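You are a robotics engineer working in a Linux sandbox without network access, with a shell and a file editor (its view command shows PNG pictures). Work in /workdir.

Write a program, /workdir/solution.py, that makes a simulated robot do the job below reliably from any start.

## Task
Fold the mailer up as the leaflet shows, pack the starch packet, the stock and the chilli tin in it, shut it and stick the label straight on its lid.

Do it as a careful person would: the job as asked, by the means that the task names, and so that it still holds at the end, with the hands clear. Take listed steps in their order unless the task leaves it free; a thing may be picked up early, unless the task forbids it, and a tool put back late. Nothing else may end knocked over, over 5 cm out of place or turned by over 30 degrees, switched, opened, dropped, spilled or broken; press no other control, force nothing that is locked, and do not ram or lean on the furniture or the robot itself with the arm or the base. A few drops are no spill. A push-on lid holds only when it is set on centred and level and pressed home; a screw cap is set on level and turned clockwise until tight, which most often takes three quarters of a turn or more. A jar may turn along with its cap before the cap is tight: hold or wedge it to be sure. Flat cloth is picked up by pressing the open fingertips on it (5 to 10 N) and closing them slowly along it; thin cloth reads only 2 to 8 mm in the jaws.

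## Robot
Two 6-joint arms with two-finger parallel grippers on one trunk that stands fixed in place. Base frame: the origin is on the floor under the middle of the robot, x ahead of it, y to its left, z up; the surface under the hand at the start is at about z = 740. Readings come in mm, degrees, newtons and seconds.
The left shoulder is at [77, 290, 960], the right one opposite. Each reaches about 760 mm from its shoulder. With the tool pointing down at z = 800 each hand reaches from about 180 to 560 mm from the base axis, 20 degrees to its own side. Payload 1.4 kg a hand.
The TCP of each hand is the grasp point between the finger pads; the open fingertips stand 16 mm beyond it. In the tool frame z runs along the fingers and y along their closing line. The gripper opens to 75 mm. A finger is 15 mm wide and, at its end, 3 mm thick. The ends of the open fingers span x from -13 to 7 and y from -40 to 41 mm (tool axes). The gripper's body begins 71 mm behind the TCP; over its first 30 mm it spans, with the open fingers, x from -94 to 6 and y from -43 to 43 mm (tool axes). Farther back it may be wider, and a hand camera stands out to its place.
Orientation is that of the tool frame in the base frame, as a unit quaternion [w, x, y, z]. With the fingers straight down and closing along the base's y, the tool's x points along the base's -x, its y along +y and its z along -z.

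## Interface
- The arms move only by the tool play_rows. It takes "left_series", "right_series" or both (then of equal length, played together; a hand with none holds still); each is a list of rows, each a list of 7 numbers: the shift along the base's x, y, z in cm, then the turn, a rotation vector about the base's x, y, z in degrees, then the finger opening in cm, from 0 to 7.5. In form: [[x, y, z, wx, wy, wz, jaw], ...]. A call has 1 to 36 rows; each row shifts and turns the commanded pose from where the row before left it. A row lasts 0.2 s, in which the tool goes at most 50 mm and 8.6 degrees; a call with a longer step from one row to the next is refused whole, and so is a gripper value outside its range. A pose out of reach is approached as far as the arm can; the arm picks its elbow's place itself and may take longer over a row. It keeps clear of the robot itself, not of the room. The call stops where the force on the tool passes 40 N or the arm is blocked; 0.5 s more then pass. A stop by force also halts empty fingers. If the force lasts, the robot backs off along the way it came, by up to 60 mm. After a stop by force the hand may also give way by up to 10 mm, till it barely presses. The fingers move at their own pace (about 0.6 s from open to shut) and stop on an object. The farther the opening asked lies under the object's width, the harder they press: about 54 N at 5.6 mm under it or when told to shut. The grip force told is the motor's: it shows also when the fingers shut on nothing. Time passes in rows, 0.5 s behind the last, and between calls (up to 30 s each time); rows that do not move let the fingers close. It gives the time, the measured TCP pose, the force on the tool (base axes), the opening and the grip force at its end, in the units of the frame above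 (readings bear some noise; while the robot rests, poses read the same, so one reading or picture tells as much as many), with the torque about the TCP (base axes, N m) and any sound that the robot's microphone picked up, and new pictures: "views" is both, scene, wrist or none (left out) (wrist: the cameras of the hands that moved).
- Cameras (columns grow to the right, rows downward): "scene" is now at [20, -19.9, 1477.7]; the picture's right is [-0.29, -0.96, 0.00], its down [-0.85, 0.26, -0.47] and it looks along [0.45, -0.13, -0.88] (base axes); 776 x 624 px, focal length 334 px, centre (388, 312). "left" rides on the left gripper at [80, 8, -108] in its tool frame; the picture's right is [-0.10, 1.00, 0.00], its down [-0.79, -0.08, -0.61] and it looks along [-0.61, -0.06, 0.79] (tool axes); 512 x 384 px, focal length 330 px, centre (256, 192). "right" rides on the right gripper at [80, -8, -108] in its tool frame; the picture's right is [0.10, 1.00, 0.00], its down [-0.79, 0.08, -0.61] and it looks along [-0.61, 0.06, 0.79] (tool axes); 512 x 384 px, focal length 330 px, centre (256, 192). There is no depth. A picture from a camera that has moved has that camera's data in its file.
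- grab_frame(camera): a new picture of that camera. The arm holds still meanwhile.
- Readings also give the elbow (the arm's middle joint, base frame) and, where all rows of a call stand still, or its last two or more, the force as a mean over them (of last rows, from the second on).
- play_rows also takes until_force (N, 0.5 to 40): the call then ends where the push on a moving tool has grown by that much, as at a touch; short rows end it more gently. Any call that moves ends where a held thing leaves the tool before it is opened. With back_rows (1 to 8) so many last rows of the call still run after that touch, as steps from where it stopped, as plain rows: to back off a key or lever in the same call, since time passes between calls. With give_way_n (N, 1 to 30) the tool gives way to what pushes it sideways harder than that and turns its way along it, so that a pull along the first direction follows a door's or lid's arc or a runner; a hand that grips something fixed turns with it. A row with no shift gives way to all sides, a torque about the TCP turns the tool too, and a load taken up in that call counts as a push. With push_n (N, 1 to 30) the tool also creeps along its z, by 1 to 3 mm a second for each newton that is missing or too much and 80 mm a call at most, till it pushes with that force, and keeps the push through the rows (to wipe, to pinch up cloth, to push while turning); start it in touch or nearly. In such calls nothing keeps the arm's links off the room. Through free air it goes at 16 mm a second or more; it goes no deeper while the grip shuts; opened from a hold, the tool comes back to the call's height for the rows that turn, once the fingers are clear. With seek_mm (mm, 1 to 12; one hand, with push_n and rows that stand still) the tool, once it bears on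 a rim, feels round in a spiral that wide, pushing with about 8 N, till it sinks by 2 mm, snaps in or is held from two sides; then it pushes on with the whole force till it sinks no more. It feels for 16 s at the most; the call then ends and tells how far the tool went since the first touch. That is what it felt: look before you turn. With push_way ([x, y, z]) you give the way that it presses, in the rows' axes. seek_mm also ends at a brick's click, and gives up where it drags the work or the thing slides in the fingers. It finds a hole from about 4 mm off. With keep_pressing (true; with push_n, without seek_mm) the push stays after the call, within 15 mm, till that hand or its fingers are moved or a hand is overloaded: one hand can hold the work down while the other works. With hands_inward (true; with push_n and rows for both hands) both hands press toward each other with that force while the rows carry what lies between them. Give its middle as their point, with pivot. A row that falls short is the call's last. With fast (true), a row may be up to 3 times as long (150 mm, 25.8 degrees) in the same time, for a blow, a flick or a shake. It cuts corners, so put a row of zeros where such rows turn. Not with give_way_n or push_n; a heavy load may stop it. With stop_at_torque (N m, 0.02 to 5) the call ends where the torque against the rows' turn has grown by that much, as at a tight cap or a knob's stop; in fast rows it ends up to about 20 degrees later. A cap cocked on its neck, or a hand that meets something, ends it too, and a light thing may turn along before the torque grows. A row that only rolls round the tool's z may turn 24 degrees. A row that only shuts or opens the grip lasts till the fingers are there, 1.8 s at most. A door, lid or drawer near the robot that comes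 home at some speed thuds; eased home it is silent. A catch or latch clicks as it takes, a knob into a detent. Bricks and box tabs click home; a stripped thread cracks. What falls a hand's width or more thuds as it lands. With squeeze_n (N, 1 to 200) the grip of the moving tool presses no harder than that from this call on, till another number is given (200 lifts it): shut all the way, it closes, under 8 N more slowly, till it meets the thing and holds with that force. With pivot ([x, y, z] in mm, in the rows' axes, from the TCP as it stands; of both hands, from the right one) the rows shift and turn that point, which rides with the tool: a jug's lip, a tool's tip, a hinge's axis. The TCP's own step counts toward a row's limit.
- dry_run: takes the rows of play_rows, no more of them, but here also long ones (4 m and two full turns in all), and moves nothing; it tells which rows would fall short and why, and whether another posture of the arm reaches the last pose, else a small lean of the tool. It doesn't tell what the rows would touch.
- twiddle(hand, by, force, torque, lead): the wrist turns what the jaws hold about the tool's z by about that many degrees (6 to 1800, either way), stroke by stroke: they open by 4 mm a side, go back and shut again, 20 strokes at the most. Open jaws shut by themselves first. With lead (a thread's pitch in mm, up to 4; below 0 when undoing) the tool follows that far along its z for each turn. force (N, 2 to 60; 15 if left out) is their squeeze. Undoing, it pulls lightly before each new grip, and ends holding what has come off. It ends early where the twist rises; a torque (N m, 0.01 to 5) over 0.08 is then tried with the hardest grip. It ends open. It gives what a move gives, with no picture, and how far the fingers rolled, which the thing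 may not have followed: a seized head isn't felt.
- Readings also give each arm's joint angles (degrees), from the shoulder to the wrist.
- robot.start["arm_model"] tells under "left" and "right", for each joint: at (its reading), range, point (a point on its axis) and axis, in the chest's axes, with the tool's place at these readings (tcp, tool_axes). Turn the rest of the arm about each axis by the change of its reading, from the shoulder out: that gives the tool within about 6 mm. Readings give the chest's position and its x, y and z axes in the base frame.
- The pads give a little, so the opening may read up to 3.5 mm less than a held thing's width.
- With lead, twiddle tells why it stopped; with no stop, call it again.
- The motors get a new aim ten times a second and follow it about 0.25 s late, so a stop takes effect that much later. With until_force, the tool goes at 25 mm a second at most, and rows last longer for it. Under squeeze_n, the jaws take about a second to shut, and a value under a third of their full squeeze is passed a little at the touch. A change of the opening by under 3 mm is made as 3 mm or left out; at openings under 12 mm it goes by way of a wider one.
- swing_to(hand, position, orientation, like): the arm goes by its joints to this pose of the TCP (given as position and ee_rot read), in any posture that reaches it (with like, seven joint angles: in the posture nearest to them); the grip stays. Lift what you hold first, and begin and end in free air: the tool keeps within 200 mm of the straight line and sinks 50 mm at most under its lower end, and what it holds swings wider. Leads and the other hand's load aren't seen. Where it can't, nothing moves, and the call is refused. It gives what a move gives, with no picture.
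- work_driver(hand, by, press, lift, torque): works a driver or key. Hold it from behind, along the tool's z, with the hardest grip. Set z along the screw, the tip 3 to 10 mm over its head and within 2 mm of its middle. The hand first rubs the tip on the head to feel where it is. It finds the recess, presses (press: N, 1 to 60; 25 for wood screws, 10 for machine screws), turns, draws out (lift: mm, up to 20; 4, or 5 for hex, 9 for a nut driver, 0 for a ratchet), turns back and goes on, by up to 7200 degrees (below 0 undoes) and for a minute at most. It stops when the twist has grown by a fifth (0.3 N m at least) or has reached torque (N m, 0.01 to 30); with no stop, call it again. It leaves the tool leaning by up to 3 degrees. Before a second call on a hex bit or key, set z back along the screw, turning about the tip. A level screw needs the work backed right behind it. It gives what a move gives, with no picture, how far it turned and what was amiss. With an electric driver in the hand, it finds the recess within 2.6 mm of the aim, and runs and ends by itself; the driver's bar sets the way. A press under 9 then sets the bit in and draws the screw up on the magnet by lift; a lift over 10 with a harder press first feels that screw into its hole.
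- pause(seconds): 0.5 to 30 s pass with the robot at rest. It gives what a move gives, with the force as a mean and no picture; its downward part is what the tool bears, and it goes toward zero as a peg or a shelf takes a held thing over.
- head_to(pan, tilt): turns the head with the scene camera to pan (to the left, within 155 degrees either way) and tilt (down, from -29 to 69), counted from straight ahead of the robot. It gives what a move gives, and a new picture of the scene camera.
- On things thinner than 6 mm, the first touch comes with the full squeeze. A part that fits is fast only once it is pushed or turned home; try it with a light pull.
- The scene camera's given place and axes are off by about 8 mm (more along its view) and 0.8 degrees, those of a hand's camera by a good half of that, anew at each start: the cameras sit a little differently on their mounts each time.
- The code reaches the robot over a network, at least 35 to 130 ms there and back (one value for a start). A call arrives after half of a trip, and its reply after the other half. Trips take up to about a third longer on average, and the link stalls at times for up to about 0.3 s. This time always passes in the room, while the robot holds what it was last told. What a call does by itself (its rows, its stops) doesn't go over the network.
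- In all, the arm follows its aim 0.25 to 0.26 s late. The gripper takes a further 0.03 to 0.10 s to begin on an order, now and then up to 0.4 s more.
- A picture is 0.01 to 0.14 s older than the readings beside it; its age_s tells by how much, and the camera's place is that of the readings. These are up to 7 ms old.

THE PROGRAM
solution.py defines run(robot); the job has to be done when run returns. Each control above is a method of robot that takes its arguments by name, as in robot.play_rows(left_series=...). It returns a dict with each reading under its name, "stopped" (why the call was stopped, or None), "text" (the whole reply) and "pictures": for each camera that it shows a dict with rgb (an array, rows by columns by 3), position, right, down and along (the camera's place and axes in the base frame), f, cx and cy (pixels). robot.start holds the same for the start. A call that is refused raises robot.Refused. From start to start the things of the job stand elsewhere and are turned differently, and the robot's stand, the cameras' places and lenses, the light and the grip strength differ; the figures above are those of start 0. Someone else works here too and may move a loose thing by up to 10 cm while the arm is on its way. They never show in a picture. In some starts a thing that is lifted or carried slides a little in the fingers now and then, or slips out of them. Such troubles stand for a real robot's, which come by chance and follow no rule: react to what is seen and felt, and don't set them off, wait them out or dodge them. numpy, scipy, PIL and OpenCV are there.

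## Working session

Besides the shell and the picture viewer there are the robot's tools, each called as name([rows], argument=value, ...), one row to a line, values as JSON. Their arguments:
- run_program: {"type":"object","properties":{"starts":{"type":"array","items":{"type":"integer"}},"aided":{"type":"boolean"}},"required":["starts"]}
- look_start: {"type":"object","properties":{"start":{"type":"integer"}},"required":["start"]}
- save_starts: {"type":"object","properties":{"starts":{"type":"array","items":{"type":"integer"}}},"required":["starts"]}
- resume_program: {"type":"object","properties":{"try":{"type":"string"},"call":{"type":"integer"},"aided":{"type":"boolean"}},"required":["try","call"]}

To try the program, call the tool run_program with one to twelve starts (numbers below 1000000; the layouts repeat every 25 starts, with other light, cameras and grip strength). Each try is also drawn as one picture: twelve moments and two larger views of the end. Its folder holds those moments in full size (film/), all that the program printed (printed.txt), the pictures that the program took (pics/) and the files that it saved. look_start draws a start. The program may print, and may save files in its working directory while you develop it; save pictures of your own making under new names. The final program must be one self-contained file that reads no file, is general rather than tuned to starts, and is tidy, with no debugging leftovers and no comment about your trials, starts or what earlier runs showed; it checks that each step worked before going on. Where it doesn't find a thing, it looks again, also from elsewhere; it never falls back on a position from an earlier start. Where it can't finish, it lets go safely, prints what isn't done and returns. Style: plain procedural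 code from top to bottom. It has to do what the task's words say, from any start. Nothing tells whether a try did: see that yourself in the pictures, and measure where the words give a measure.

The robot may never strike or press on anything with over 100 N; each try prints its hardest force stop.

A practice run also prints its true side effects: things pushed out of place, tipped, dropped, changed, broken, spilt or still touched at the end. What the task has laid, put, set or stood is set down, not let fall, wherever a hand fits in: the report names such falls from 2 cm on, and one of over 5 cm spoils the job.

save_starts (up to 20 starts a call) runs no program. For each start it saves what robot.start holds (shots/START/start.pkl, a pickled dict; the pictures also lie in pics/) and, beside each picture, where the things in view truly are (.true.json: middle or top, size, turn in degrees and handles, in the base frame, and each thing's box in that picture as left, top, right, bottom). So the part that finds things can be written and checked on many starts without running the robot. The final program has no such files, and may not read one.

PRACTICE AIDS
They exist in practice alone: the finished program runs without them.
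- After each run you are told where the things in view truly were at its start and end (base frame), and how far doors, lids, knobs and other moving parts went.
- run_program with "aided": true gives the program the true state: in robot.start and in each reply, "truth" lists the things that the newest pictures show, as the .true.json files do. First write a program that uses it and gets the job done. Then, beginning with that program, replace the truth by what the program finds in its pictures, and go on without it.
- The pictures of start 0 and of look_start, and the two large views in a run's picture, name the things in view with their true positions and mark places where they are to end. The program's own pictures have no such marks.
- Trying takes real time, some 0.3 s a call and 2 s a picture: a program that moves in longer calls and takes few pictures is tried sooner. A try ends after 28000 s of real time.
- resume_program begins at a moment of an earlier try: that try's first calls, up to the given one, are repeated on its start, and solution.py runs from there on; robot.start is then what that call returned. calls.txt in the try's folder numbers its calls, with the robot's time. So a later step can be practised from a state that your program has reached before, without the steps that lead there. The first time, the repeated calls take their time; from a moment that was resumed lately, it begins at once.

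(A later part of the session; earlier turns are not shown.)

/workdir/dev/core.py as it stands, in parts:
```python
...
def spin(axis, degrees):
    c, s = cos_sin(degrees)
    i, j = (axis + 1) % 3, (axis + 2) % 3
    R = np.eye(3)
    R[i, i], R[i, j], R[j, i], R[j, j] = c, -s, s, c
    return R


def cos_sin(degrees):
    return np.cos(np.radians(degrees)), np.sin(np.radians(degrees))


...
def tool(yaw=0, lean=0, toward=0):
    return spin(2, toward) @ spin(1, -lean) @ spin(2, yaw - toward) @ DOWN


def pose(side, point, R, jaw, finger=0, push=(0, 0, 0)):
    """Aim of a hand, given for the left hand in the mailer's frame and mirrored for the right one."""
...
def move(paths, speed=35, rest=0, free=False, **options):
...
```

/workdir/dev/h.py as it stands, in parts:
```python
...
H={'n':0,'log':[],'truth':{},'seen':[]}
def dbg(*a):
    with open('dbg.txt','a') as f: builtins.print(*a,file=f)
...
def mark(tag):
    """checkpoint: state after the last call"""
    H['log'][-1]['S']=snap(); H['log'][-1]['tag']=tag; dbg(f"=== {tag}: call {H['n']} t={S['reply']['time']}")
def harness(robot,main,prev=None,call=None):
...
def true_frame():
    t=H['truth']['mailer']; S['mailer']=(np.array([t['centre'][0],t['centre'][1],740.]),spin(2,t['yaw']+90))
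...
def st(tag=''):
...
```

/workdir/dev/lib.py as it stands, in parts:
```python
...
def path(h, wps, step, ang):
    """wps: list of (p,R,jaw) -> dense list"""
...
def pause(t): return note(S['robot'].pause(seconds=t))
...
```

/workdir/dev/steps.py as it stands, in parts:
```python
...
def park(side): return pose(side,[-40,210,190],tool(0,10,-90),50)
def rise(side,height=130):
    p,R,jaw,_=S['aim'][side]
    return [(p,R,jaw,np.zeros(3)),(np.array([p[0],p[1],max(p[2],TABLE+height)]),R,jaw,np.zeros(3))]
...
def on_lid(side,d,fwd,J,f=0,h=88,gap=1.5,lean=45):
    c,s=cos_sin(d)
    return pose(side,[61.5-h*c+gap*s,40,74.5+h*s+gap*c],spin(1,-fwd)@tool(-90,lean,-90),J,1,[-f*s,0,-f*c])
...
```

```bash
cd /workdir; cat dev/steps.py; echo ------; cat dev/out.sh; echo; cat dev/vis.py; cat dev/truths.py
```

```text
from h import *
def park(side): return pose(side,[-40,210,190],tool(0,10,-90),50)
def rise(side,height=130):
    p,R,jaw,_=S['aim'][side]
    return [(p,R,jaw,np.zeros(3)),(np.array([p[0],p[1],max(p[2],TABLE+height)]),R,jaw,np.zeros(3))]
def look(tag):
    move({s:rise(s)+[park(s)] for s in NAME},views='both'); st(); true_frame(); mark(tag)
def hold(side,u,v,R=tool(0,15),force=20,jaw=75):
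    move({side:[pose(side,[u,v,110],R,jaw),pose(side,[u,v,14],R,jaw)]})
    move({side:[pose(side,[u,v,3],R,jaw),pose(side,[u,v,3],R,jaw,0,[0,0,-force])]},4)
def flap(side,hinge,out,yaw,finger,a,r,lean,N=0,T=0,J=50):
    c,s=cos_sin(a); out=np.array([*out,0.]); up=np.array([0,0,1.])
    radial,along=c*out+s*up,c*up-s*out
    return pose(side,np.array([*hinge,1.5])+r*radial,tool(yaw,lean,np.degrees(np.arctan2(-out[1],-out[0]))),J,finger,T*along-N*radial)
def lift(side,hinge,out,yaw,finger,L,top,N=7,T=2,views='wrist'):
    A=lambda *a: flap(side,hinge,out,yaw,finger,*a)
    land=A(0,L+12,15)
    move({side:[(land[0]+[0,0,100],*land[1:]),(land[0]+[0,0,12],*land[1:])]})
    move({side:[A(0,L+12,15,0,-3),A(0,L,15,0,-3),A(0,L,15,N,-2),A(0,L,15,N,1)]+[A(a,L+d,l,N*k,T) for a,d,l,k in ((10,0,15,1),(20,0,15,1),(30,0,20,.85),(40,0,30,.7),(50,-2,45,.4),(55,-12,50,.15))]},4,views=views); st('lifted')
    move({side:[A(a,L-15,50,0,T) for a in [*range(70,top,15),top]]},7,views=views); st('over')
    move({side:[A(a,L-15,50) for a in range(top,59,-15)]+[A(45,L+30,40)]},14,views=views); st('back')
def back_ear(side):
    hold(-side,70,70); st('hold')
    lift(side,(92,110),(0,1),0,1,54,170)
    move({side:rise(side),-side:rise(-side)})
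def drag(x,y,yaw=0):
    o,A=S['mailer']; a0=np.degrees(np.arctan2(A[1,0],A[0,0])); d=yaw-a0
    n=int(np.ceil(abs(d)/30+1e-6)); goal=np.array([x,y,TABLE])
    for i in range(n):
        frames=[(o+(goal-o)*t/n,spin(2,d/n*(t-i-.5))) for t in np.linspace(i,i+1,5)]
        def P(side,f,z,F=0):
            S['mailer']=f; return pose(side,[0,105,z],tool(0,15,-60),50,0,[0,0,-F])
        move({s:[P(s,frames[0],70),P(s,frames[0],14)] for s in NAME})
        move({s:[P(s,frames[0],3),P(s,frames[0],3,7)]+[P(s,f,3,7) for f in frames[1:]] for s in NAME},5,rest=2); st('dragged')
        move({s:[P(s,frames[-1],3),P(s,frames[-1],70)] for s in NAME},20,views='wrist'); true_frame(); st()
def ear_point(side,a,lean,jaw,r=40,d=25):
    c,s=cos_sin(a)
    return pose(side,np.array([61.5+r*c-d*s,110,1.5+r*s+d*c]),tool(0,lean),jaw)
def swung(aim,point,vector,jaw=None,push=(0,0,0)):
    o,A=S['mailer']; c=o+A@point; R=turn(A@vector)
    return c+R@(aim[0]-c),R@aim[1],aim[2] if jaw is None else jaw,A@push
def backed(aim,d,jaw=None): return aim[0]-d*aim[1][:,2],aim[1],aim[2] if jaw is None else jaw,np.zeros(3)
def pinch(side,aim,jaw=36,far=80):
    move({side:[backed(aim,far,jaw),backed(aim,45,jaw)]},free=True)
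    move({side:[backed(aim,0,jaw)]+[backed(aim,0,0)]*4},12,squeeze_n=200); st('pinched')
def let_go(side,jaw=36,far=80):
    aim=S['aim'][side]; move({side:[backed(aim,0,jaw)]*3+[backed(aim,far,jaw)]},20)
def tilt_back_wall(side,by,press=2):
    aim=S['aim'][side]
    move({side:[swung(aim,[61.5,0,1.5],[0,-a,0],None,[0,0,-press]) for a in np.linspace(0,by,7)]},8,views='wrist'); st('tilted')
def carry(x,y,yaw=0):
    o,A=S['mailer']; a0=np.degrees(np.arctan2(A[1,0],A[0,0])); goal=np.array([x,y,TABLE])
    def moved(aim,t,up):
        R=spin(2,t*(yaw-a0)); return o+t*(goal-o)+R@(aim[0]-o)+[0,0,up],R@aim[1],0,np.zeros(3)
    move({s:[moved(S['aim'][s],t,up) for t,up in ((0,3),(.33,3),(.67,3),(1,3),(1,0))] for s in NAME},10,views='wrist')
    S['mailer']=goal,spin(2,yaw); st('carried')
def back_wall(x,y):
    pinch(LEFT,ear_point(LEFT,0,0,0)); tilt_back_wall(LEFT,48)
    pinch(RIGHT,ear_point(RIGHT,48,0,0)); carry(x,y)
    let_go(LEFT); tilt_back_wall(RIGHT,47); tilt_back_wall(RIGHT,-47); let_go(RIGHT)
def front_wall():
    pinch(RIGHT,ear_point(RIGHT,38,35,0)); tilt_back_wall(RIGHT,-22)
    P=lambda u,z,lean=30: pose(LEFT,[u,80,z],tool(-90,lean,0),60,-1)
    move({LEFT:[P(-135,130,15),P(-140,26,15)]}); move({LEFT:[P(-108,24)]},10,views='both'); st('under')
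    tilt_back_wall(RIGHT,8); let_go(RIGHT); move({RIGHT:rise(RIGHT)},views='both'); st('let go')
    H=lambda u,z,F=0: pose(RIGHT,[u,58,z],tool(0,5),60,0,[0,0,-F])
    move({RIGHT:[H(26,110),H(26,40)]}); move({RIGHT:[H(23,3),H(23,3,20)]},5,views='wrist'); st('hold')
    A=lambda *a: flap(LEFT,(-61.5,80),(-1,0),-90,-1,*a,J=60)
    move({LEFT:[A(50,52,35,0,2),A(70,55,42,0,3),A(90,56,50,0,3)]},7,views='both'); st('up')
    move({LEFT:[A(a,56,50,0,4) for a in (110,130,150,165)]+[A(175,56,50,0,8)]},7,views='both'); st('over')
    move({LEFT:[A(a,56,50) for a in (150,130,110,90)]+[A(70,60,45),A(60,110,30)]},14,views='both'); st('back'); mark('front wall')
def tip_error(side):
    p,R=measured(side); aim=S['aim'][side]
    return p+R@[2,0,16]-aim[0]-aim[1]@[2,0,16]
def fold(side,aim_at,angles,force,views='none'):
    """aim_at(a,T) ; force(a) expected ; adapts to lag"""
    extra=np.zeros(3)
    def A(a):
        p,R,jaw,push=aim_at(a,force(a)); return p,R,jaw,push+extra
    for a0,a1 in zip(angles,angles[1:]):
        if not move({side:[A(a) for a in np.linspace(a0,a1,4)[1:]]},8,views=views): return False
        extra=np.clip(extra-0.2*tip_error(side),-6,6); st(f'a={a1} extra={extra}')
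    return True
def front_fold():
    A=lambda a,T=0,r=None: flap(LEFT,(-61.5,80),(-1,0),-90,-1,a,r or np.interp(a,[20,50],[57,60]),np.interp(a,[20,60,100,140,170],[30,35,50,50,35]),0,T,J=60)
    fold(LEFT,A,[25,50,80,105,125,140],lambda a:2+a*.04,'wrist')
    H=lambda u,z,F=0: pose(RIGHT,[u,58,z],tool(0,5),60,0,[0,0,-F])
    move({RIGHT:[H(23,3,10)]},5)
    fold(LEFT,A,[140,150,160,170,176],lambda a:7.6+(a-140)*.35,'wrist')
    move({LEFT:[A(a,(a-90)*.08) for a in (150,130,110,90)]+[A(70,0,62),A(60,0,110)],RIGHT:[H(23,3,20)]},10,views='both'); st('back'); mark('front wall')
def holder(side,u=10,v=150,F=20):
    H=lambda z,F=0: pose(side,[u,v,z],tool(-90,0),60,0,[0,0,-F])
    move({side:rise(side)+[H(130),H(16)]}); move({side:[H(3),H(3,F)]},5); st('hold')
def ear_grip(side,wall,e,jaw=0,d=38,h=40,lean=8,off=0,up=0):
    W=spin(1,wall-90); E=spin(2,-e)
    return pose(side,[-61.5,110,1.5]+W@E@[off,d,h+up],W@E@tool(90,lean,-90),jaw)
def front_ear(side,wall,e0):
    e1=e0
    while margin(side,ear_grip(side,wall,e1))[0]<4: e1+=2
    off=-38*np.sin(np.radians(e1-e0)); dbg('e1',e1,off)
    G=lambda *a,**k: ear_grip(side,*a,**k)
    move({side:rise(side,140)+[G(wall,max(e1,60),66,off=off,up=100),G(wall,e1,66,off=off,up=60),G(wall,e1,66,off=off,up=35)]})
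    move({side:[G(wall,e1,66,off=off)]},12,views='wrist'); st('around')
    move({side:[G(wall,e1,40,off=off),G(86,e1,20,off=off/2),G(84,e1,0)]+[G(84,e1,0)]*3},12,squeeze_n=200,views='wrist'); st('pinched')
    move({side:[G(82,e) for e in np.linspace(e1,90,7)]},10,views='wrist'); st('90')
    move({side:[G(84,e) for e in (110,130,145)]},8,views='wrist'); st('145')
    move({side:[G(84,e) for e in (155,168)]},8,views='wrist'); st('168')
    move({side:[G(84,e) for e in (140,120,100,84)]},12)
    let_go(side,36,70); move({side:rise(side)},views='both'); st('let go')
def side_holder(side,F=20):
    H=lambda z,F=0: pose(side,[-25,175,z],tool(0,5),46,0,[0,0,-F])
    move({side:rise(side)+[H(130),H(30)]},free=True); move({side:[H(3),H(3,F)]},5); st('hold')
def on_inner(outer,inner,r):
    c,s=cos_sin(outer); c2,s2=cos_sin((outer+inner)/2); c3,s3=cos_sin(inner)
    return 113+73*c+7*c2+r*c3,1.5+73*s+7*s2+r*s3
def side_lift(side):
    L=72; A=lambda *a,**k: flap(side,(0,190),(0,1),0,1,*a,**k); N=5; T=1
    land=A(0,L+9,15)
    move({side:rise(side)+[(land[0]+[0,0,100],*land[1:]),(land[0]+[0,0,40],*land[1:])]},free=True)
    move({side:[A(0,L+9,15,0,-3),A(0,L,15,0,-3),A(0,L,15,N,-2),A(0,L,15,N,1)]+[A(a,L+d,l,N*k,T) for a,d,l,k in ((10,0,15,1),(20,0,15,1),(30,0,20,.85),(40,0,30,.7),(50,-2,45,.6),(58,-10,50,.4),(62,-22,45,.3))]},4,views='wrist'); st('lifted')
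    move({side:[A(62,L-22,l,J=J) for J,l in ((44,38),(34,32),(22,28),(8,28),(0,28),(0,28),(0,28))]},views='wrist',squeeze_n=200); st('pinched')
    if S['reply'][NAME[side]+'_width']<1: raise SystemExit
    G=lambda o,i: pose(side,[0,*on_inner(o,i,47)],tool(0,90-i,-90),0)
    move({side:[G(20,70),G(45,85),G(70,105),G(88,123)]},8,views='both'); st('over')
    move({side:[G(70,102),G(48,82)]},10); let_go(side,40,60); move({side:rise(side,190)},views='both'); st('back')
def hold_back_wall():
    a=ang('back wall')
    pinch(LEFT,ear_point(LEFT,a,15,0),far=65); tilt_back_wall(LEFT,54-a)
    move({RIGHT:rise(RIGHT,130)})
    pinch(RIGHT,ear_point(RIGHT,54,6,0),far=65); let_go(LEFT); move({LEFT:rise(LEFT,170)+[park(LEFT)]})
    tilt_back_wall(RIGHT,39)
    p,R,jaw,_=S['aim'][RIGHT]; move({RIGHT:[(p,R,jaw,np.array([0,0,-15.]))]},5,views='both'); st('held')
def fork(side,v,z,lean,J,push=(0,0,0),u=-20,fwd=22):
    return pose(side,[u,v,z],spin(0,-lean)@tool(0,fwd),J,-1,push)
def side_roll(side):
    F=lambda *a: fork(side,*a)
    def G(o,i,lean,J,T,r=50):
        c,s=cos_sin(i); v,z=on_inner(o,i,r); return F(v+2*s,z-2*c,lean,J,[0,-T*s,T*c])
    move({side:[F(235,200,45,64),F(225,95,55,64)]},free=True,views='wrist'); st('beside')
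    move({side:[G(38,61,55,64,0),G(55,78,55,64,1),G(72,95,55,64,1.5),G(88,112,55,64,2)]},8,views='both'); st('upright')
    move({side:[G(90,135,52,64,3),G(90,155,38,62,3),G(90,180,14,60,3)]},6,views='both'); st('over')
    move({side:[G(90,200,0,56,3),G(90,220,0,48,3),G(90,240,0,35,3)]},3,views='both'); st('down')
    move({side:[G(90,255,0,23,3),G(90,265,0,12,2),F(105,24,0,0,[0,0,-3])]},2,rest=3,views='both'); st('shut')
def side_click(side):
    F=lambda z,J,f,u=22,fwd=38: pose(side,[u,109.5,z],tool(0,fwd),J,0,[0,0,-f])
    move({side:[F(26,18,0,-20,22),F(28,18,0,-20,22),F(28,18,0)]},8,views='wrist'); st('loose')
    move({side:[F(14,15,0),F(12,14,12)]},4,views='wrist'); st('12N')
    move({side:[F(10,14,25)]},4,rest=2,views='wrist'); st('25N')
    move({side:[F(10,0,25)]*4},4,views='wrist'); st('squeezed')
    move({side:[F(12,0,0)]},8,views='wrist'); st('eased')
def side_lift2(side,u=-5):
    L=72; N=5; T=1
    def A(a,r,lean,N=0,T=0,J=50,fwd=0):
        c,s=cos_sin(a)
        return pose(side,[u,190+r*c,1.5+r*s],spin(0,-lean)@tool(0,fwd),J,1,[0,-T*s-N*c,T*c-N*s])
    land=A(0,L+9,15)
    move({side:rise(side)+[(land[0]+[0,0,100],*land[1:]),(land[0]+[0,0,40],*land[1:])]},free=True)
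    move({side:[A(0,L+11,15,0,-3)]},6,rest=1)
    move({side:[A(0,L,15,0,-3),A(0,L,15,N,-2)]*1+[A(0,L,15,N,-2)]*2+[A(0,L,15,N,1)]+[A(a,L+d,l,N*k,T,fwd=f) for a,d,l,k,f in ((10,0,15,1,0),(20,0,15,1,0),(30,0,20,.85,0),(40,0,30,.7,0),(50,-2,45,.6,5),(58,-10,50,.4,12),(62,-22,45,.3,20))]},4,views='wrist'); st('lifted')
    move({side:[A(62,L-22,l,J=J,fwd=20) for J,l in ((44,38),(34,32),(22,28),(8,28),(0,28),(0,28),(0,28))]},views='wrist',squeeze_n=200); st('pinched')
    if S['reply'][NAME[side]+'_width']<1: raise SystemExit
    G=lambda o,i: pose(side,[u,*on_inner(o,i,47)],spin(0,i-90)@tool(0,20),0)
    move({side:[G(20,70),G(45,85),G(70,105),G(88,123)]},8,views='both'); st('over')
    move({side:[G(70,102),G(48,82)]},10); let_go(side,40,60); move({side:rise(side,190)},views='both'); st('back')
def wall_holder(side,F=12):
    P=lambda z,J,f=0: pose(side,[-10,109.5,z],tool(0,22),J,0,[0,0,-f])
    move({side:rise(side,170)+[P(170,44),P(110,44)]},free=True)
    move({side:[P(40,44)]+[P(40,0)]*4+[P(40,0,F)]},15,squeeze_n=200,views='wrist'); st('held')
def latch(side):
    F=lambda z,J,f,u=22,fwd=38: pose(side,[u,109.5,z],tool(0,fwd),J,0,[0,0,-f])
    move({side:[F(26,18,0,-20,22),F(28,18,0,-20,22),F(28,18,0)]},8,views='wrist'); st('loose')
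    move({side:[F(14,15,0),F(12,14,12)]},4,views='wrist'); st('12N')
    for i in range(3):
        move({side:[F(12,0,12)]*5},squeeze_n=25,views='wrist'); st('squeezed'); heard='heard' in S['reply']
        move({side:[F(12,13,12)]*3},views='wrist'); st('open')
        if heard or 'heard' in S['reply']: break
    move({side:[F(14,13,0)]},6); let_go(side,40,70); move({side:rise(side,170)},views='both'); st('off')
def side_roll2(side,press=12):
    held=S['aim'][-side]
    Hd=lambda t: swung(held,[0,-side*113,0],[side*t,0,0],None,[0,0,-press])
    def G(t,o,i,lean,J,T,r=52,gap=2):
        c,s=cos_sin(i); v,z=on_inner(o,i,r)
        p=spin(0,t)@[0,v+gap*s+113,z-gap*c]; c,s=cos_sin(i+t)
        return fork(side,p[1]-113,p[2],lean,J,[0,-T*s,T*c])
    move({-side:[Hd(t) for t in (0,10,20,30)]},8,views='both'); st('tilted')
    move({side:[fork(side,290,210,40,64),fork(side,285,150,60,64)]},free=True,views='both'); st('beside')
    move({side:[G(30,0,0,60,64,0,gap=30)]},15,views='both'); st('under')
    def both(steps,speed):
        for a,b in zip(steps,steps[1:]):
            mid=[np.array(a)+(np.array(b)-np.array(a))*k/6 for k in range(1,7)]
            move({side:[G(*m) for m in mid],-side:[Hd(m[0]) for m in mid]},speed,views='wrist'); st(str(b))
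    both([(30,0,0,60,64,0,52,30),(30,8,14,60,64,.5,52,2),(15,30,48,58,64,1,52,2),(0,55,78,55,64,1,52,2)],20)
    move({side:[G(0,72,95,55,64,1.5),G(0,88,112,55,64,2)]},8,views='both'); st('upright')
    move({side:[G(0,90,135,52,64,3),G(0,90,155,38,62,3),G(0,90,180,14,60,3)]},6,views='both'); st('over')
    move({side:[G(0,90,200,0,56,3),G(0,90,220,0,48,3),G(0,90,240,0,35,3)]},3,views='both'); st('down')
    move({side:[G(0,90,255,0,23,3),G(0,90,265,0,12,2),fork(side,105,24,0,0,[0,0,-3])]},2,rest=3,views='both'); st('shut')
def world(tip,R,jaw,push=(0,0,0)): return np.array(tip,float)-R@[2,0,16],R,jaw,np.array(push,float)
def room(side,aim):
    q=inverse(side,*aim[:2]); return min(q[2]-20,86-q[3],116-abs(q[5]))
def pack(name,v,width):
    t=H['truth'][name]; tip=np.array([*t['centre'][:2],747.])
    Rs=[spin(2,t['yaw']+90+sg)@tool(0,26) for sg in ((-90,90) if name!='chilli tin' else (-90,-60,-30,0,30,60,90))]
    R=max(Rs,key=lambda R:room(LEFT,world(tip,R,0)))
    W=lambda z,J:world(tip+[0,0,z],R,J)
    V=lambda v,J: pose(LEFT,[-30,v,125],tool(0,22),J)
    move({LEFT:[V(300,72),W(90,72),W(70,72)]},free=True,views='wrist'); st('above')
    move({LEFT:[W(0,72)]},14,rest=1,views='wrist')
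    move({LEFT:[W(0,0)]*5},squeeze_n=25,views='wrist'); st('gripped')
    P=lambda z,J=0,f=0: pose(LEFT,[-3,v,z],tool(0,26),J,0,[0,0,-f])
    move({LEFT:[W(30,0),W(70,0),V(300,0),V(v,0),P(100)]},25,free=True,views='wrist'); st('over box')
    move({LEFT:[P(20)]},14); move({LEFT:[P(6),P(6,0,2)]},4,rest=1,views='wrist'); st('down')
    move({LEFT:[P(6,width+8)]*3+[P(100,width+8),V(v,width+8)]},14,views='both'); st('out'); dbg(H['truth'][name])
def spread():
    P=lambda z,J: pose(LEFT,[-3,0,z],tool(0,26),J)
    move({LEFT:[P(120,6),P(90,6)]},free=True); move({LEFT:[P(9,6)]},14,rest=1,views='wrist')
    move({LEFT:[P(9,J) for J in (20,30,40,50,60,70,70)]},views='wrist'); st('spread')
    move({LEFT:[P(9,60),P(100,60),pose(LEFT,[-30,0,125],tool(0,22),60)]},14,views='both'); st('out')
def shift_box(side,x,y,yaw=0):
    o,A=S['mailer']; a0=np.degrees(np.arctan2(A[1,0],A[0,0])); goal=np.array([x,y,TABLE]); aim=S['aim'][side]
    def moved(t,up,f=0):
        R=spin(2,t*(yaw-a0)); return o+t*(goal-o)+R@(aim[0]-o)+[0,0,up],R@aim[1],0,np.array([0,0,-f])
    move({side:[moved(0,4),moved(.5,4),moved(1,4),moved(1,0),moved(1,0,12)]},10,views='both'); true_frame(); st('shifted')
def wing_fork(side,z=138):
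    R=tool(90,60,-90)
    def W(w,J,T=0,gap=3,r=42):
        c,s=cos_sin(w); return pose(side,[61.5-r*s+gap*c,102+r*c+gap*s,z],R,J,1,[-T*c,-T*s,0])
    move({side:[pose(side,[-20,300,170],tool(30,30,-90),60),W(0,60,0,24,150),W(0,60,0,24,100)]},free=True,views='wrist'); st('beside')
    move({side:[W(0,60,0,24)]},14,views='wrist'); st('behind')
    move({side:[W(0,60,0,10),W(20,60,1),W(45,60,1.5),W(70,60,2),W(90,60,2.5)]},7,views='wrist'); st('90')
    move({side:[W(110,56,3),W(130,46,3)]},7,views='wrist'); st('130')
    C=pose(side,[58.5,64,z],R,0)
    move({side:[W(150,34,2),W(165,22,1),C,C,C,C]},7,squeeze_n=200,views='both'); st('squeezed')
def wing_release(side,z=138):
    R=tool(90,60,-90)
    move({side:[pose(side,[65,64,z],R,J,-1) for J in (14,28,42,56,70,70)]+[pose(side,[70,110,z+25],R,72,-1),pose(side,[70,210,z+50],R,72,-1)]},14,views='both'); st('released')
def tuck_fork(side,top=130):
    R=tool(-90,45,-90)
    def W(w,J,T=0,gap=3,r=42,v=40):
        c,s=cos_sin(w); return pose(side,[61.5-r*s+gap*c,v,194.5+r*c+gap*s],R,J,-1,[-T*c,0,-T*s])
    move({side:[pose(side,[40,260,220],tool(20,45,-90),60),pose(side,[60,220,235],tool(-45,45,-90),60),W(0,60,0,26,42,150)]},free=True,views='wrist'); st('beside')
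    move({side:[W(0,60,0,26)]},14,views='wrist'); st('behind')
    move({side:[W(0,60,0,10),W(20,60,1.5),W(45,60,3),W(70,60,4.5),W(90,58,5.5)]},7,views='both'); st('90')
    move({side:[W(110,48,5),W(top,38,3),W(top,35,0)]},5,rest=2,views='both'); st('corner')
def on_lid(side,d,fwd,J,f=0,h=88,gap=1.5,lean=45):
    c,s=cos_sin(d)
    return pose(side,[61.5-h*c+gap*s,40,74.5+h*s+gap*c],spin(1,-fwd)@tool(-90,lean,-90),J,1,[-f*s,0,-f*c])
def shut(side,J=35):
    U=lambda *a,**k: on_lid(side,*a,**k)
    move({side:[U(80,7,J),U(65,17,J,.5),U(50,27,J,1)]},8,views='both'); st('50')
    move({side:[U(35,37,J,1.5),U(20,45,J,2)]},6,views='both'); st('20')
    move({side:[U(19,30,46,2),U(18,15,60,2),U(17,8,70,2)]},6,views='both'); st('opened')
    move({side:[U(8,5,70,3),U(0,0,70,5),U(0,0,70,10)]},4,rest=2,views='both'); st('pressed')
    move({side:[U(0,0,70,0),U(0,0,70,0,gap=60)]},6,views='both'); st('off')
def tuck_fork(side,top=130):
    R=tool(-90,45,-90)
    def W(w,T=0,gap=3,r=47,v=40):
        c,s=cos_sin(w); J=np.interp(w,[90,110,130,150,180],[62,54,40,28,6])
        return pose(side,[61.5-r*s+gap*c,v,194.5+r*c+gap*s],R,J,-1,[-T*c,0,-T*s])
    move({side:[pose(side,[40,260,220],tool(20,45,-90),60),pose(side,[60,220,235],tool(-45,45,-90),60),W(0,0,26,47,150)]},free=True); st('beside')
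    move({side:[W(0,0,26)]},14); move({side:[W(0,0,8),W(5,2)]},6,views='wrist'); st('behind')
    fold(side,W,[5,20,40,65,90,110,top],lambda a:np.interp(a,[5,20,60,100,130],[2,4,5.5,6.5,5]),'wrist')
    move({side:[W(top,0)]},5,rest=2,views='both'); st('corner')
def tip_of(aim): return aim[0]+aim[1]@[2,0,16]
def push_round(side,aim_at,start,end,force,step=20,most=12,views='none'):
    grid=np.arange(start-20,end+30,2.0); aims=[aim_at(a) for a in grid]
    finger=lambda p,R,jaw:tip_of((p,R))-R[:,1]*0
    angle=start
    for _ in range(24):
        goal=min(angle+step,end); path=[]
        for a in np.linspace(angle,goal,3)[1:]:
            way=aim_at(a-4)[3]
            path.append((*aim_at(a)[:3],force*way))
        if not move({side:path},7,views=views): return False
        lag=-tip_error(side)@way; r=aim_at.r
        angle=goal-np.degrees(lag/r)
        force=np.clip(force+0.17*lag,0,most); st(f'goal {goal:.0f} at {angle:.0f} T={force:.1f}')
        if angle>end-4: return True
    return False
def tuck_fork(side,top=130):
    R=tool(-90,45,-90)
    def W(w,T=1,gap=3,r=None,v=40):
        r=r or np.interp(w,[30,90],[52,45]); c,s=cos_sin(w); J=np.interp(w,[90,110,130,150,180],[66,56,42,28,6])
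        return pose(side,[58-r*s+gap*c,v,194.5+r*c+gap*s],R,J,-1,[-T*c,0,-T*s])
    W.r=48
    if S['aim'][side][0][2]<960:
        move({side:[pose(side,[40,260,220],tool(20,45,-90),60),pose(side,[60,220,235],tool(-45,45,-90),60),W(0,0,28,52,150)]},free=True); st('beside')
    move({side:[W(0,0,28)]},14)
    push_round(side,W,0,top,4,views='wrist')
    move({side:[W(top,0)]},5,rest=2,views='both'); st('corner')
def tuck_break(side):
    def G(w,J=0,r=28,v=55):
        c,s=cos_sin(w); return pose(side,[61.5-r*s,v,194.5+r*c],spin(1,-w)@tool(-90,45,-90),J)
    move({side:[pose(side,[40,260,220],tool(20,45,-90),50),pose(side,[50,220,260],tool(-45,45,-90),50),backed(G(0,50),100)]},free=True); st('beside')
    move({side:[G(0,50)]+[G(0)]*4},14,squeeze_n=200,views='wrist'); st('pinched')
    move({side:[G(w) for w in range(15,91,15)]},8,views='both'); st('rolled')
    move({side:[G(w) for w in (75,60,48)]},12); let_go(side,44,80); st('let go')
def lean_lid(side,by):
    aim=S['aim'][side]
    move({side:[swung(aim,[61.5,0,74.5],[0,-a,0],None,[0,0,-6]) for a in np.linspace(0,by,5)]},7,views='both'); st('leaned')
def tuck_fork(side,d=45,top=130):
    hu,hz=61.5-120*cos_sin(d)[0],74.5+120*cos_sin(d)[1]
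    def W(w,T=1,gap=3,r=44,v=40):
        c,s=cos_sin(w+90-d); J=np.interp(w,[60,90,110,130],[70,70,60,44])
        return pose(side,[hu-r*s+gap*c,v,hz+r*c+gap*s],spin(1,-np.interp(w,[50,130],[10,30]))@tool(-90,30,-90),J,-1,[-T*c,0,-T*s])
    move({side:[W(45,0,70,44,90),W(45,0,40)]},free=True,views='wrist'); st('above')
    for a,b in ((45,70),(70,95),(95,115),(115,top)):
        move({side:[W(w,np.interp(w,[45,90],[0,5])) for w in np.linspace(a,b,4)]},7,views='wrist'); st(str(b))
    move({side:[W(top,0)]},5,rest=2,views='both'); st('corner')
------
#!/bin/bash
cd /workdir; d=runs/$(ls runs | tail -1); cut -c1-${W:-230} $d/dbg.txt | tail -${N:-70}; grep -A12 Traceback $d/printed.txt
[ -n "$1" ] && python3 dev/mont.py last "$@"
exit 0

import numpy as np, cv2, pickle, glob, sys
sys.path.insert(0,'/workdir/dev')
from lib import *
from builtins import print
def load(run):
    d=sorted(glob.glob('/workdir/runs/*'))[-1] if run=='last' else sorted(glob.glob(f'/workdir/runs/{run}*'))[0]
    return pickle.load(open(d+'/log.pkl','rb'))['log']
def proj(pic,P):
    d=np.asarray(P,float)-pic['position']
    z=d@pic['along']
    return np.stack([pic['cx']+pic['f']*(d@pic['right'])/z, pic['cy']+pic['f']*(d@pic['down'])/z],-1)
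def ortho(pic,o,a,b,ra,rb,s,grid=10,gamma=1):
    A,B=np.meshgrid(np.arange(ra[0],ra[1],1/s),np.arange(rb[0],rb[1],1/s))
    uv=proj(pic,np.asarray(o)+A[...,None]*np.asarray(a)+B[...,None]*np.asarray(b)).astype(np.float32)
    im=cv2.remap(np.ascontiguousarray(pic['rgb']),uv[...,0]-.5,uv[...,1]-.5,cv2.INTER_CUBIC)
    im=(255*(im/255.)**gamma).astype(np.uint8)
    if grid:
        for x in range(int(np.ceil(ra[0]/grid))*grid,int(ra[1]),grid):
            X=int((x-ra[0])*s); im[:,X]=im[:,X]*0.7+np.array([0,70,70]); cv2.putText(im,str(x),(X,10),0,0.35,(255,255,0))
        for y in range(int(np.ceil(rb[0]/grid))*grid,int(rb[1]),grid):
            Y=int((y-rb[0])*s); im[Y]=im[Y]*0.7+np.array([0,70,70]); cv2.putText(im,str(y),(0,Y),0,0.35,(255,255,0))
    return im
def write(im,f='/workdir/pics/m.png'): cv2.imwrite(f,im[...,::-1])
import json,glob
def truth(s):
    T={}
    for f in glob.glob(f'/workdir/shots/{s}/pics/*.true.json'):
        d=json.load(open(f))
        for t in (d if isinstance(d,list) else d.get('things',d)): T[t['name']]=t
    return T
```

```bash
cd /workdir; dev/out.sh _ -c 5 -s 0.6; ls runs/049_start2; cat dev/mont.py
```

```text
#180 beside L[ 58 69 139]e[-2 2 1]F[-2 0 1]w6 R[ 61 -126 299]e[-1 0 5]F[-5 0 -3]w52 M[368 -11 741]-88,0 LLW=172 RLW=91
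#181 pinched L[ 58 69 139]e[-2 2 1]F[-1 1 0]w6 R[ 61 -55 221]e[-1 0 -2]F[-1 -2 1]w2 M[368 -11 741]-88,0 LLW=172 RLW=91 TF=2
   #182 >> right hand out of reach, approached as far as the arm can row 20 (row 20: joint 4 at its end (1 is at the shoulder); short by 3.0 mm and 5.0 degrees)
#182 rolled L[ 58 69 139]e[-2 2 1]F[-2 0 1]w6 R[ 36 -55 195]e[0 0 0]F[ 0 -2 2]w2 M[369 -12 742]-88,0 LLW=172 L=2 RLW=91 TF=82
#184 let go L[ 58 68 139]e[-2 1 1]F[-2 -2 1]w6 R[ -3 -111 250]e[-2 1 -1]F[2 1 0]w44 M[369 -13 742]-87,0 LLW=172 RLW=91 TF=41
=== broken: call 184 t=497.4
#185 leaned L[ 13 66 119]e[-2 0 0]F[ 1 -1 8]w6 R[ -3 -111 250]e[-2 1 -1]F[2 2 1]w44 M[369 -13 742]-87,0 LLW=172 L=44 RLW=91 TF=41
=== leaned: call 185 t=501.1
#186 above L[ 13 68 119]e[-2 0 0]F[1 0 7]w6 R[-37 -39 202]e[-5 1 -3]F[-4 -3 -1]w70 M[369 -13 741]-87,0 LLW=172 L=44 RLW=91? TF=41
#187 70 L[ 12 68 118]e[-3 0 0]F[1 0 6]w6 R[-32 -40 154]e[-1 0 2]F[-1 1 3]w70 M[369 -13 741]-87,0 LLW=172 L=45 RLW=91 TF=66
#188 95 L[ 15 69 117]e[ 0 0 -1]F[2 0 7]w6 R[-21 -42 142]e[ 1 -2 3]F[-2 0 3]w67 M[376 -12 741]-86,0 LLW=172 L=46 RLW=91 TF=84
#189 115 L[ 16 69 117]e[ 2 1 -1]F[2 0 7]w6 R[-14 -42 135]e[ 3 -2 4]F[-2 0 3]w57 M[378 -12 741]-85,0 LLW=172 L=47 RLW=91 TF=101
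#190 130 L[ 20 70 117]e[ 5 1 -1]F[1 0 6]w6 R[ -7 -42 132]e[ 5 -2 6]F[-3 0 3]w44 M[385 -11 741]-83,0 LLW=172 L=47 RLW=91 TF=109
#191 corner L[ 20 70 117]e[ 5 1 -1]F[0 0 6]w6 R[-10 -40 131]e[1 0 4]F[-1 0 3]w44 M[385 -11 741]-83,0 LLW=172 L=47 RLW=91 TF=108
=== corner: call 191 t=512.1
/workdir/runs/049_start2 14
calls.txt
dbg.txt
film
film.png
log.pkl
pics
printed.txt
solution.py
import sys,glob
from PIL import Image, ImageDraw
def mont(files,out='/workdir/pics/m.png',cols=3,scale=1.0,crop=None):
    ims=[]
    for f in files:
        im=Image.open(f).convert('RGB')
        if 'scene' in f or 'film' in f:
            if crop: im=im.crop(crop)
        else: im=im.rotate(180)
        ims.append((f,im))
    W=int(512*scale);H=int(384*scale)
    M=Image.new('RGB',(W*min(cols,len(ims)),H*((len(ims)+cols-1)//cols)))
    for i,(f,im) in enumerate(ims):
        s=min(W/im.width,H/im.height); im=im.resize((int(im.width*s),int(im.height*s)),Image.LANCZOS)
        ImageDraw.Draw(im).text((3,3),f.split('/')[-1],fill=(255,255,0))
        M.paste(im,(W*(i%cols),H*(i//cols)))
    M.save(out)
if __name__=='__main__':
    import argparse
    ap=argparse.ArgumentParser(); ap.add_argument('run'); ap.add_argument('pat',nargs='*'); ap.add_argument('-c',type=int,default=3); ap.add_argument('-s',type=float,default=1); ap.add_argument('--crop',default='218,200,558,455'); ap.add_argument('-o',default='/workdir/pics/m.png'); ap.add_argument('-r',default=':')
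    a=ap.parse_args()
    d=sorted(glob.glob('/workdir/runs/*'))[-1] if a.run=='last' else sorted(glob.glob(f'/workdir/runs/{a.run}*'))[0]
    fs=[]
    for p in a.pat or ['']: fs+=sorted(glob.glob(f'{d}/pics/*{p}*.png'))
    fs=[f for f in fs if '/000_' not in f]
    fs=eval(f'fs[{a.r}]')
    print(d,len(fs))
    mont(fs,a.o,a.c,a.s,tuple(map(int,a.crop.split(','))) if a.crop!='0' else None)
```

View /workdir/pics/m.png

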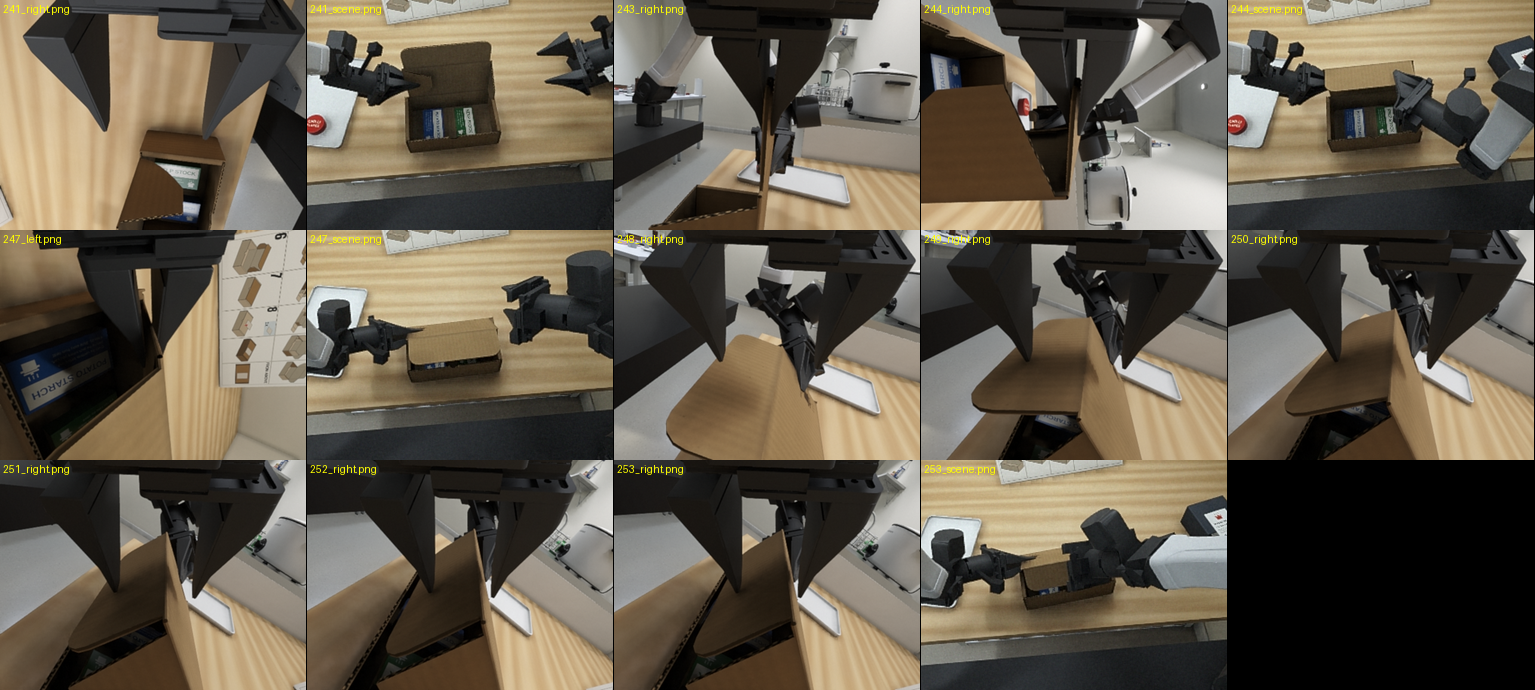

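View /workdir/start0/pics/000_scene.png

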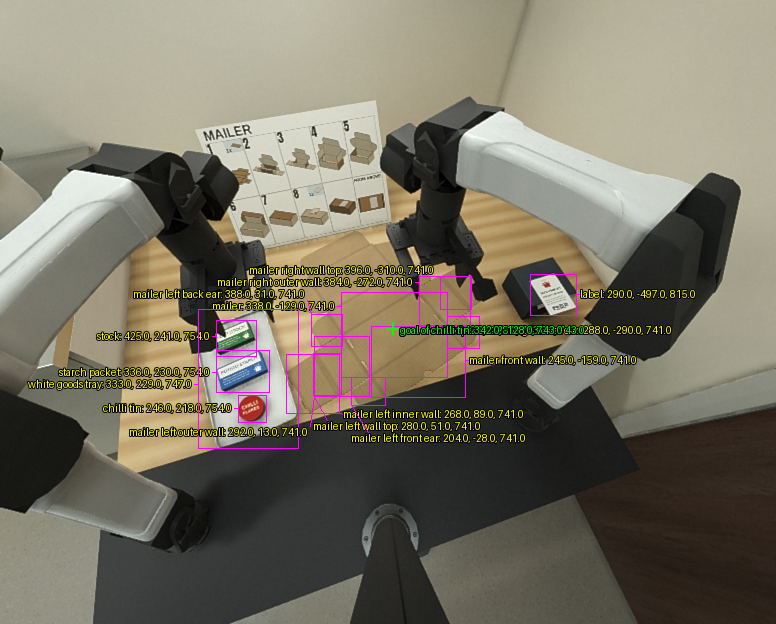

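```bash
cd /workdir; cat >> dev/steps.py <<'E'
def corner(side,d,w,r,fwd,f=0,v=40,lean=30,J=None):
    """lower finger on the tuck at r, upper finger on the lid"""
    hu,hz=61.5-120*cos_sin(d)[0],74.5+120*cos_sin(d)[1]
    c,s=cos_sin(w+90-d)
    a_t=(fwd-90)-(180-d+w-360); a_l=-d-(fwd-90)
    depth=r*cos_sin(a_t)[0]
    if J is None: J=r*cos_sin(a_t)[1]+depth*np.tan(np.radians(a_l))+3
    return pose(side,[hu-r*s+1.5*c,v,hz+r*c+1.5*s],spin(1,-fwd)@tool(-90,lean,-90),J,-1,[0,0,-f])
E
cat > solution.py <<'E'
import sys; sys.path.insert(0,'/workdir/dev')
from steps import *
def run(robot): harness(robot,main,'049',191)
def main():
    H['brief']=1; true_frame(); C=lambda *a,**k: corner(RIGHT,*a,**k)
    dbg([C(45,w,40,20)[2] for w in (110,120,130)])
    move({RIGHT:[C(45,120,42,25,1),C(45,128,42,22,2)]},5,rest=2,views='both'); st('corner')
    true_frame()
    aim=S['aim'][LEFT]; p,R=aim[:2]
    L=lambda J,out,up: (p+R[:,1]*0-out*R[:,2]+[0,0,up],R,J,np.zeros(3))
    move({LEFT:[L(10,0,0),L(24,5,0),L(36,20,0),L(44,45,0),L(44,100,0)]},10,views='both'); st('released'); true_frame(); mark('released')
    move({RIGHT:[C(38,128,40,27,2),C(30,125,38,33,2.5)]},5,views='both'); st('30')
    move({RIGHT:[C(24,120,36,36,3),C(20,115,33,38,3)]},5,views='both'); st('20'); true_frame(); mark('in')
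E
```

```text
(no output)
```

resume_program(try="049_start2", call=191, aided=true)

```text
start 2: the program ran to its end; ended at 522 s after 4 calls; force stops 0; side effects: kit box lid is still touched; kit box flap is still touched; picture: runs/050_start2/film.png
truly, at the start (base frame, mm): mailer middle [405.0, -50.0, 741.0], turned -97.0 degrees; starch packet middle [488.0, 336.0, 754.0], turned -97.0 degrees; mailer inside top [409.0, -51.0, 743.0], turned -97.0 degrees; stock middle [575.0, 320.0, 754.0], turned -97.0 degrees; chilli tin middle [398.0, 352.0, 754.0], turned -100.0 degrees; label middle [483.0, -454.0, 815.0], turned -75.0 degrees; mailer front wall middle [308.0, -38.0, 741.0], turned to 0.0 degrees (shut 90.0, open 0.0); mailer right front ear middle [292.0, -174.0, 741.0], turned to -0.0 degrees (shut 90.0, open 0.0); mailer left inner wall middle [434.0, 177.0, 741.0], turned to 0.0 degrees (shut 90.0, open 0.0); mailer left front ear middle [327.0, 99.0, 741.0], turned to -0.0 degrees (shut 90.0, open 0.0); mailer left wall top middle [429.0, 138.0, 741.0], turned to 0.0 degrees (shut 90.0, open 0.0); mailer left outer wall middle [424.0, 99.0, 741.0], turned to 0.0 degrees (shut 90.0, open 0.0); mailer right outer wall middle [386.0, -199.0, 741.0], turned to 0.0 degrees (shut 90.0, open 0.0); white goods tray middle [485.0, 337.0, 747.0], turned -100.0 degrees; mailer right wall top middle [381.0, -239.0, 741.0], turned to 0.0 degrees (shut 90.0, open 0.0); mailer back wall middle [502.0, -63.0, 741.0], turned to -0.0 degrees (shut 90.0, open 0.0)
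truly, at the end (base frame, mm): mailer middle [397.0, -11.0, 741.0], turned -81.0 degrees; starch packet middle [386.0, 38.0, 753.0], turned -171.0 degrees; stock middle [403.0, -46.0, 753.0], turned -171.0 degrees; label middle [483.0, -454.0, 815.0], turned -75.0 degrees; mailer tuck flap middle [341.0, -20.0, 820.0], turned to 103.7 degrees (shut 90.0, open 0.0); mailer lid middle [400.0, -10.0, 834.0], turned to 70.1 degrees (shut 90.0, open 0.0); mailer front wall middle [336.0, -21.0, 778.0], turned to 89.3 degrees (shut 90.0, open 0.0); mailer right lid wing middle [408.0, -112.0, 808.0], turned to 91.3 degrees (shut 90.0, open 0.0); mailer right wall top middle [415.0, -119.0, 814.0], turned to 90.5 degrees (shut 90.0, open 0.0); mailer right front ear middle [381.0, -125.0, 777.0], turned to 89.5 degrees (shut 90.0, open 0.0); mailer left wall top middle [379.0, 98.0, 815.0], turned to 88.5 degrees (shut 90.0, open 0.0); mailer right inner wall middle [414.0, -116.0, 778.0], turned to 88.9 degrees (shut 90.0, open 0.0); mailer right outer wall middle [415.0, -123.0, 778.0], turned to 89.6 degrees (shut 90.0, open 0.0); mailer left lid wing middle [376.0, 83.0, 809.0], turned to 103.2 degrees (shut 90.0, open 0.0); mailer left outer wall middle [378.0, 101.0, 778.0], turned to 89.6 degrees (shut 90.0, open 0.0); mailer left front ear middle [345.0, 92.0, 777.0], turned to 89.5 degrees (shut 90.0, open 0.0)
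truly, parts that move: mailer front wall turns from 90 (shut) to 0 (open) degrees: 0 at the start, 0 to 89.5 on the way, 89.3 at the end; mailer right front ear turns from 90 (shut) to 0 (open) degrees: -0 at the start, -0 to 89.5 on the way, 89.5 at the end; mailer left inner wall turns from 90 (shut) to 0 (open) degrees: 0 at the start, 0 to 90.9 on the way, 90.9 at the end; mailer left front ear turns from 90 (shut) to 0 (open) degrees: -0 at the start, -0 to 89.6 on the way, 89.5 at the end; mailer left wall top turns from 90 (shut) to 0 (open) degrees: 0 at the start, 0 to 88.7 on the way, 88.5 at the end; mailer left outer wall turns from 90 (shut) to 0 (open) degrees: 0 at the start, 0 to 89.6 on the way, 89.6 at the end; mailer right outer wall turns from 90 (shut) to 0 (open) degrees: 0 at the start, 0 to 89.6 on the way, 89.6 at the end; mailer right wall top turns from 90 (shut) to 0 (open) degrees: 0 at the start, 0 to 90.6 on the way, 90.5 at the end
```

```bash
cd /workdir; dev/out.sh _ -c 4 -s 0.7
```

```text
[np.float64(44.473443535486616), np.float64(41.22213231185302), np.float64(36.809460939255956)]
#192 corner L[ 8 68 116]e[ 5 1 -2]F[ 0 -1 5]w6 R[-21 -39 125]e[-9 1 0]F[-5 -1 5]w39 M[385 -11 741]-83,0 LLW=172 L=48 RLW=91 TF=119
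#193 released L[-23 157 154]e[-1 1 -1]F[ 0 -2 -3]w44 R[-20 -40 123]e[-8 0 -2]F[-3 -2 4]w39 M[388 -11 741]-82,0 LLW=122 L=50 RLW=91 TF=116
=== released: call 193 t=517.8
#194 30 L[-24 158 154]e[-1 1 -1]F[ 0 -1 -2]w44 R[-27 -39 108]e[-3 1 1]F[2 3 1]w37 M[395 -10 741]-81,0 LLW=103 L=61 RLW=91 TF=113
#195 STOPPED stopped in row 5 (right hand): the held thing left the tool; the commanded pose is now the measured one
#195 20 L[-24 158 154]e[0 0 0]F[0 0 1]w44 R[-35 -40 94]e[0 0 0]F[-1 -1 -1]w38 M[397 -11 741]-81,0 LLW=103 L=70 RLW=91 TF=104
=== in: call 195 t=521.6
/workdir/runs/050_start2 10
```

View /workdir/pics/m.png

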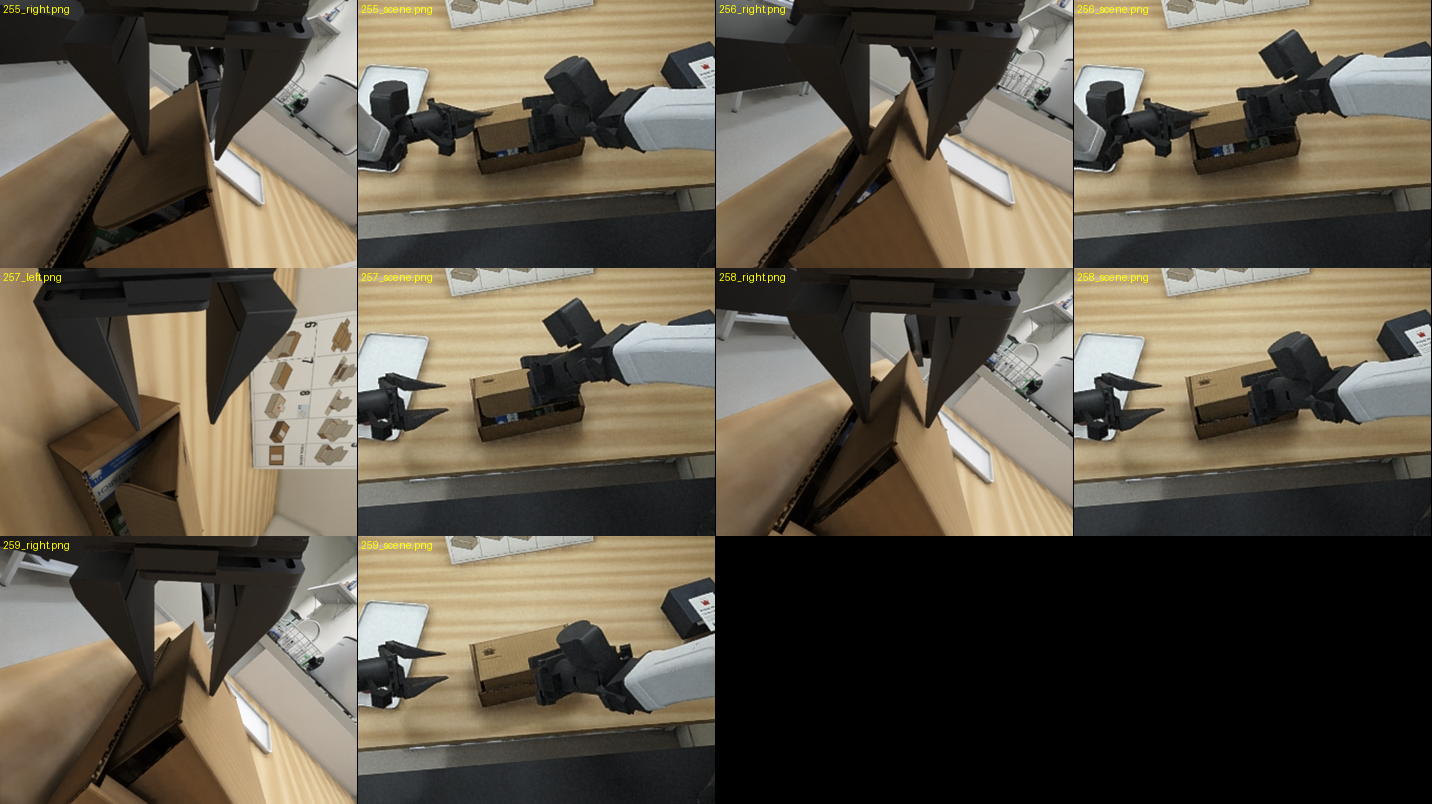

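```bash
cd /workdir; cat > solution.py <<'E'
import sys; sys.path.insert(0,'/workdir/dev')
from steps import *
def run(robot): harness(robot,main,'050',195)
def main():
    H['brief']=1; true_frame()
    U=lambda d,fwd,J,f=0,h=92,gap=1.5: on_lid(RIGHT,d,fwd,J,f,h,gap,30)
    move({RIGHT:[U(20,25,50,2),U(19,10,64,2),U(18,0,72,2)]},6,views='both'); st('opened')
    true_frame()
    move({RIGHT:[U(8,-5,72,3),U(0,-8,72,5)]},4,rest=2,views='both'); st('5N')
    move({RIGHT:[U(0,-8,72,12)]},4,rest=2,views='both'); st('12N'); mark('pressed')
    move({RIGHT:[U(0,-8,72,0),U(0,-8,72,0,gap=60)]},6,views='both'); st('off')
    move({s:rise(s,190)+[park(s)] for s in NAME},views='both'); st('parked')
    S['reply']=S['robot'].pause(seconds=20); move({RIGHT:[park(RIGHT)]},views='scene'); st('later'); mark('shut')
E
```

```text
(no output)
```

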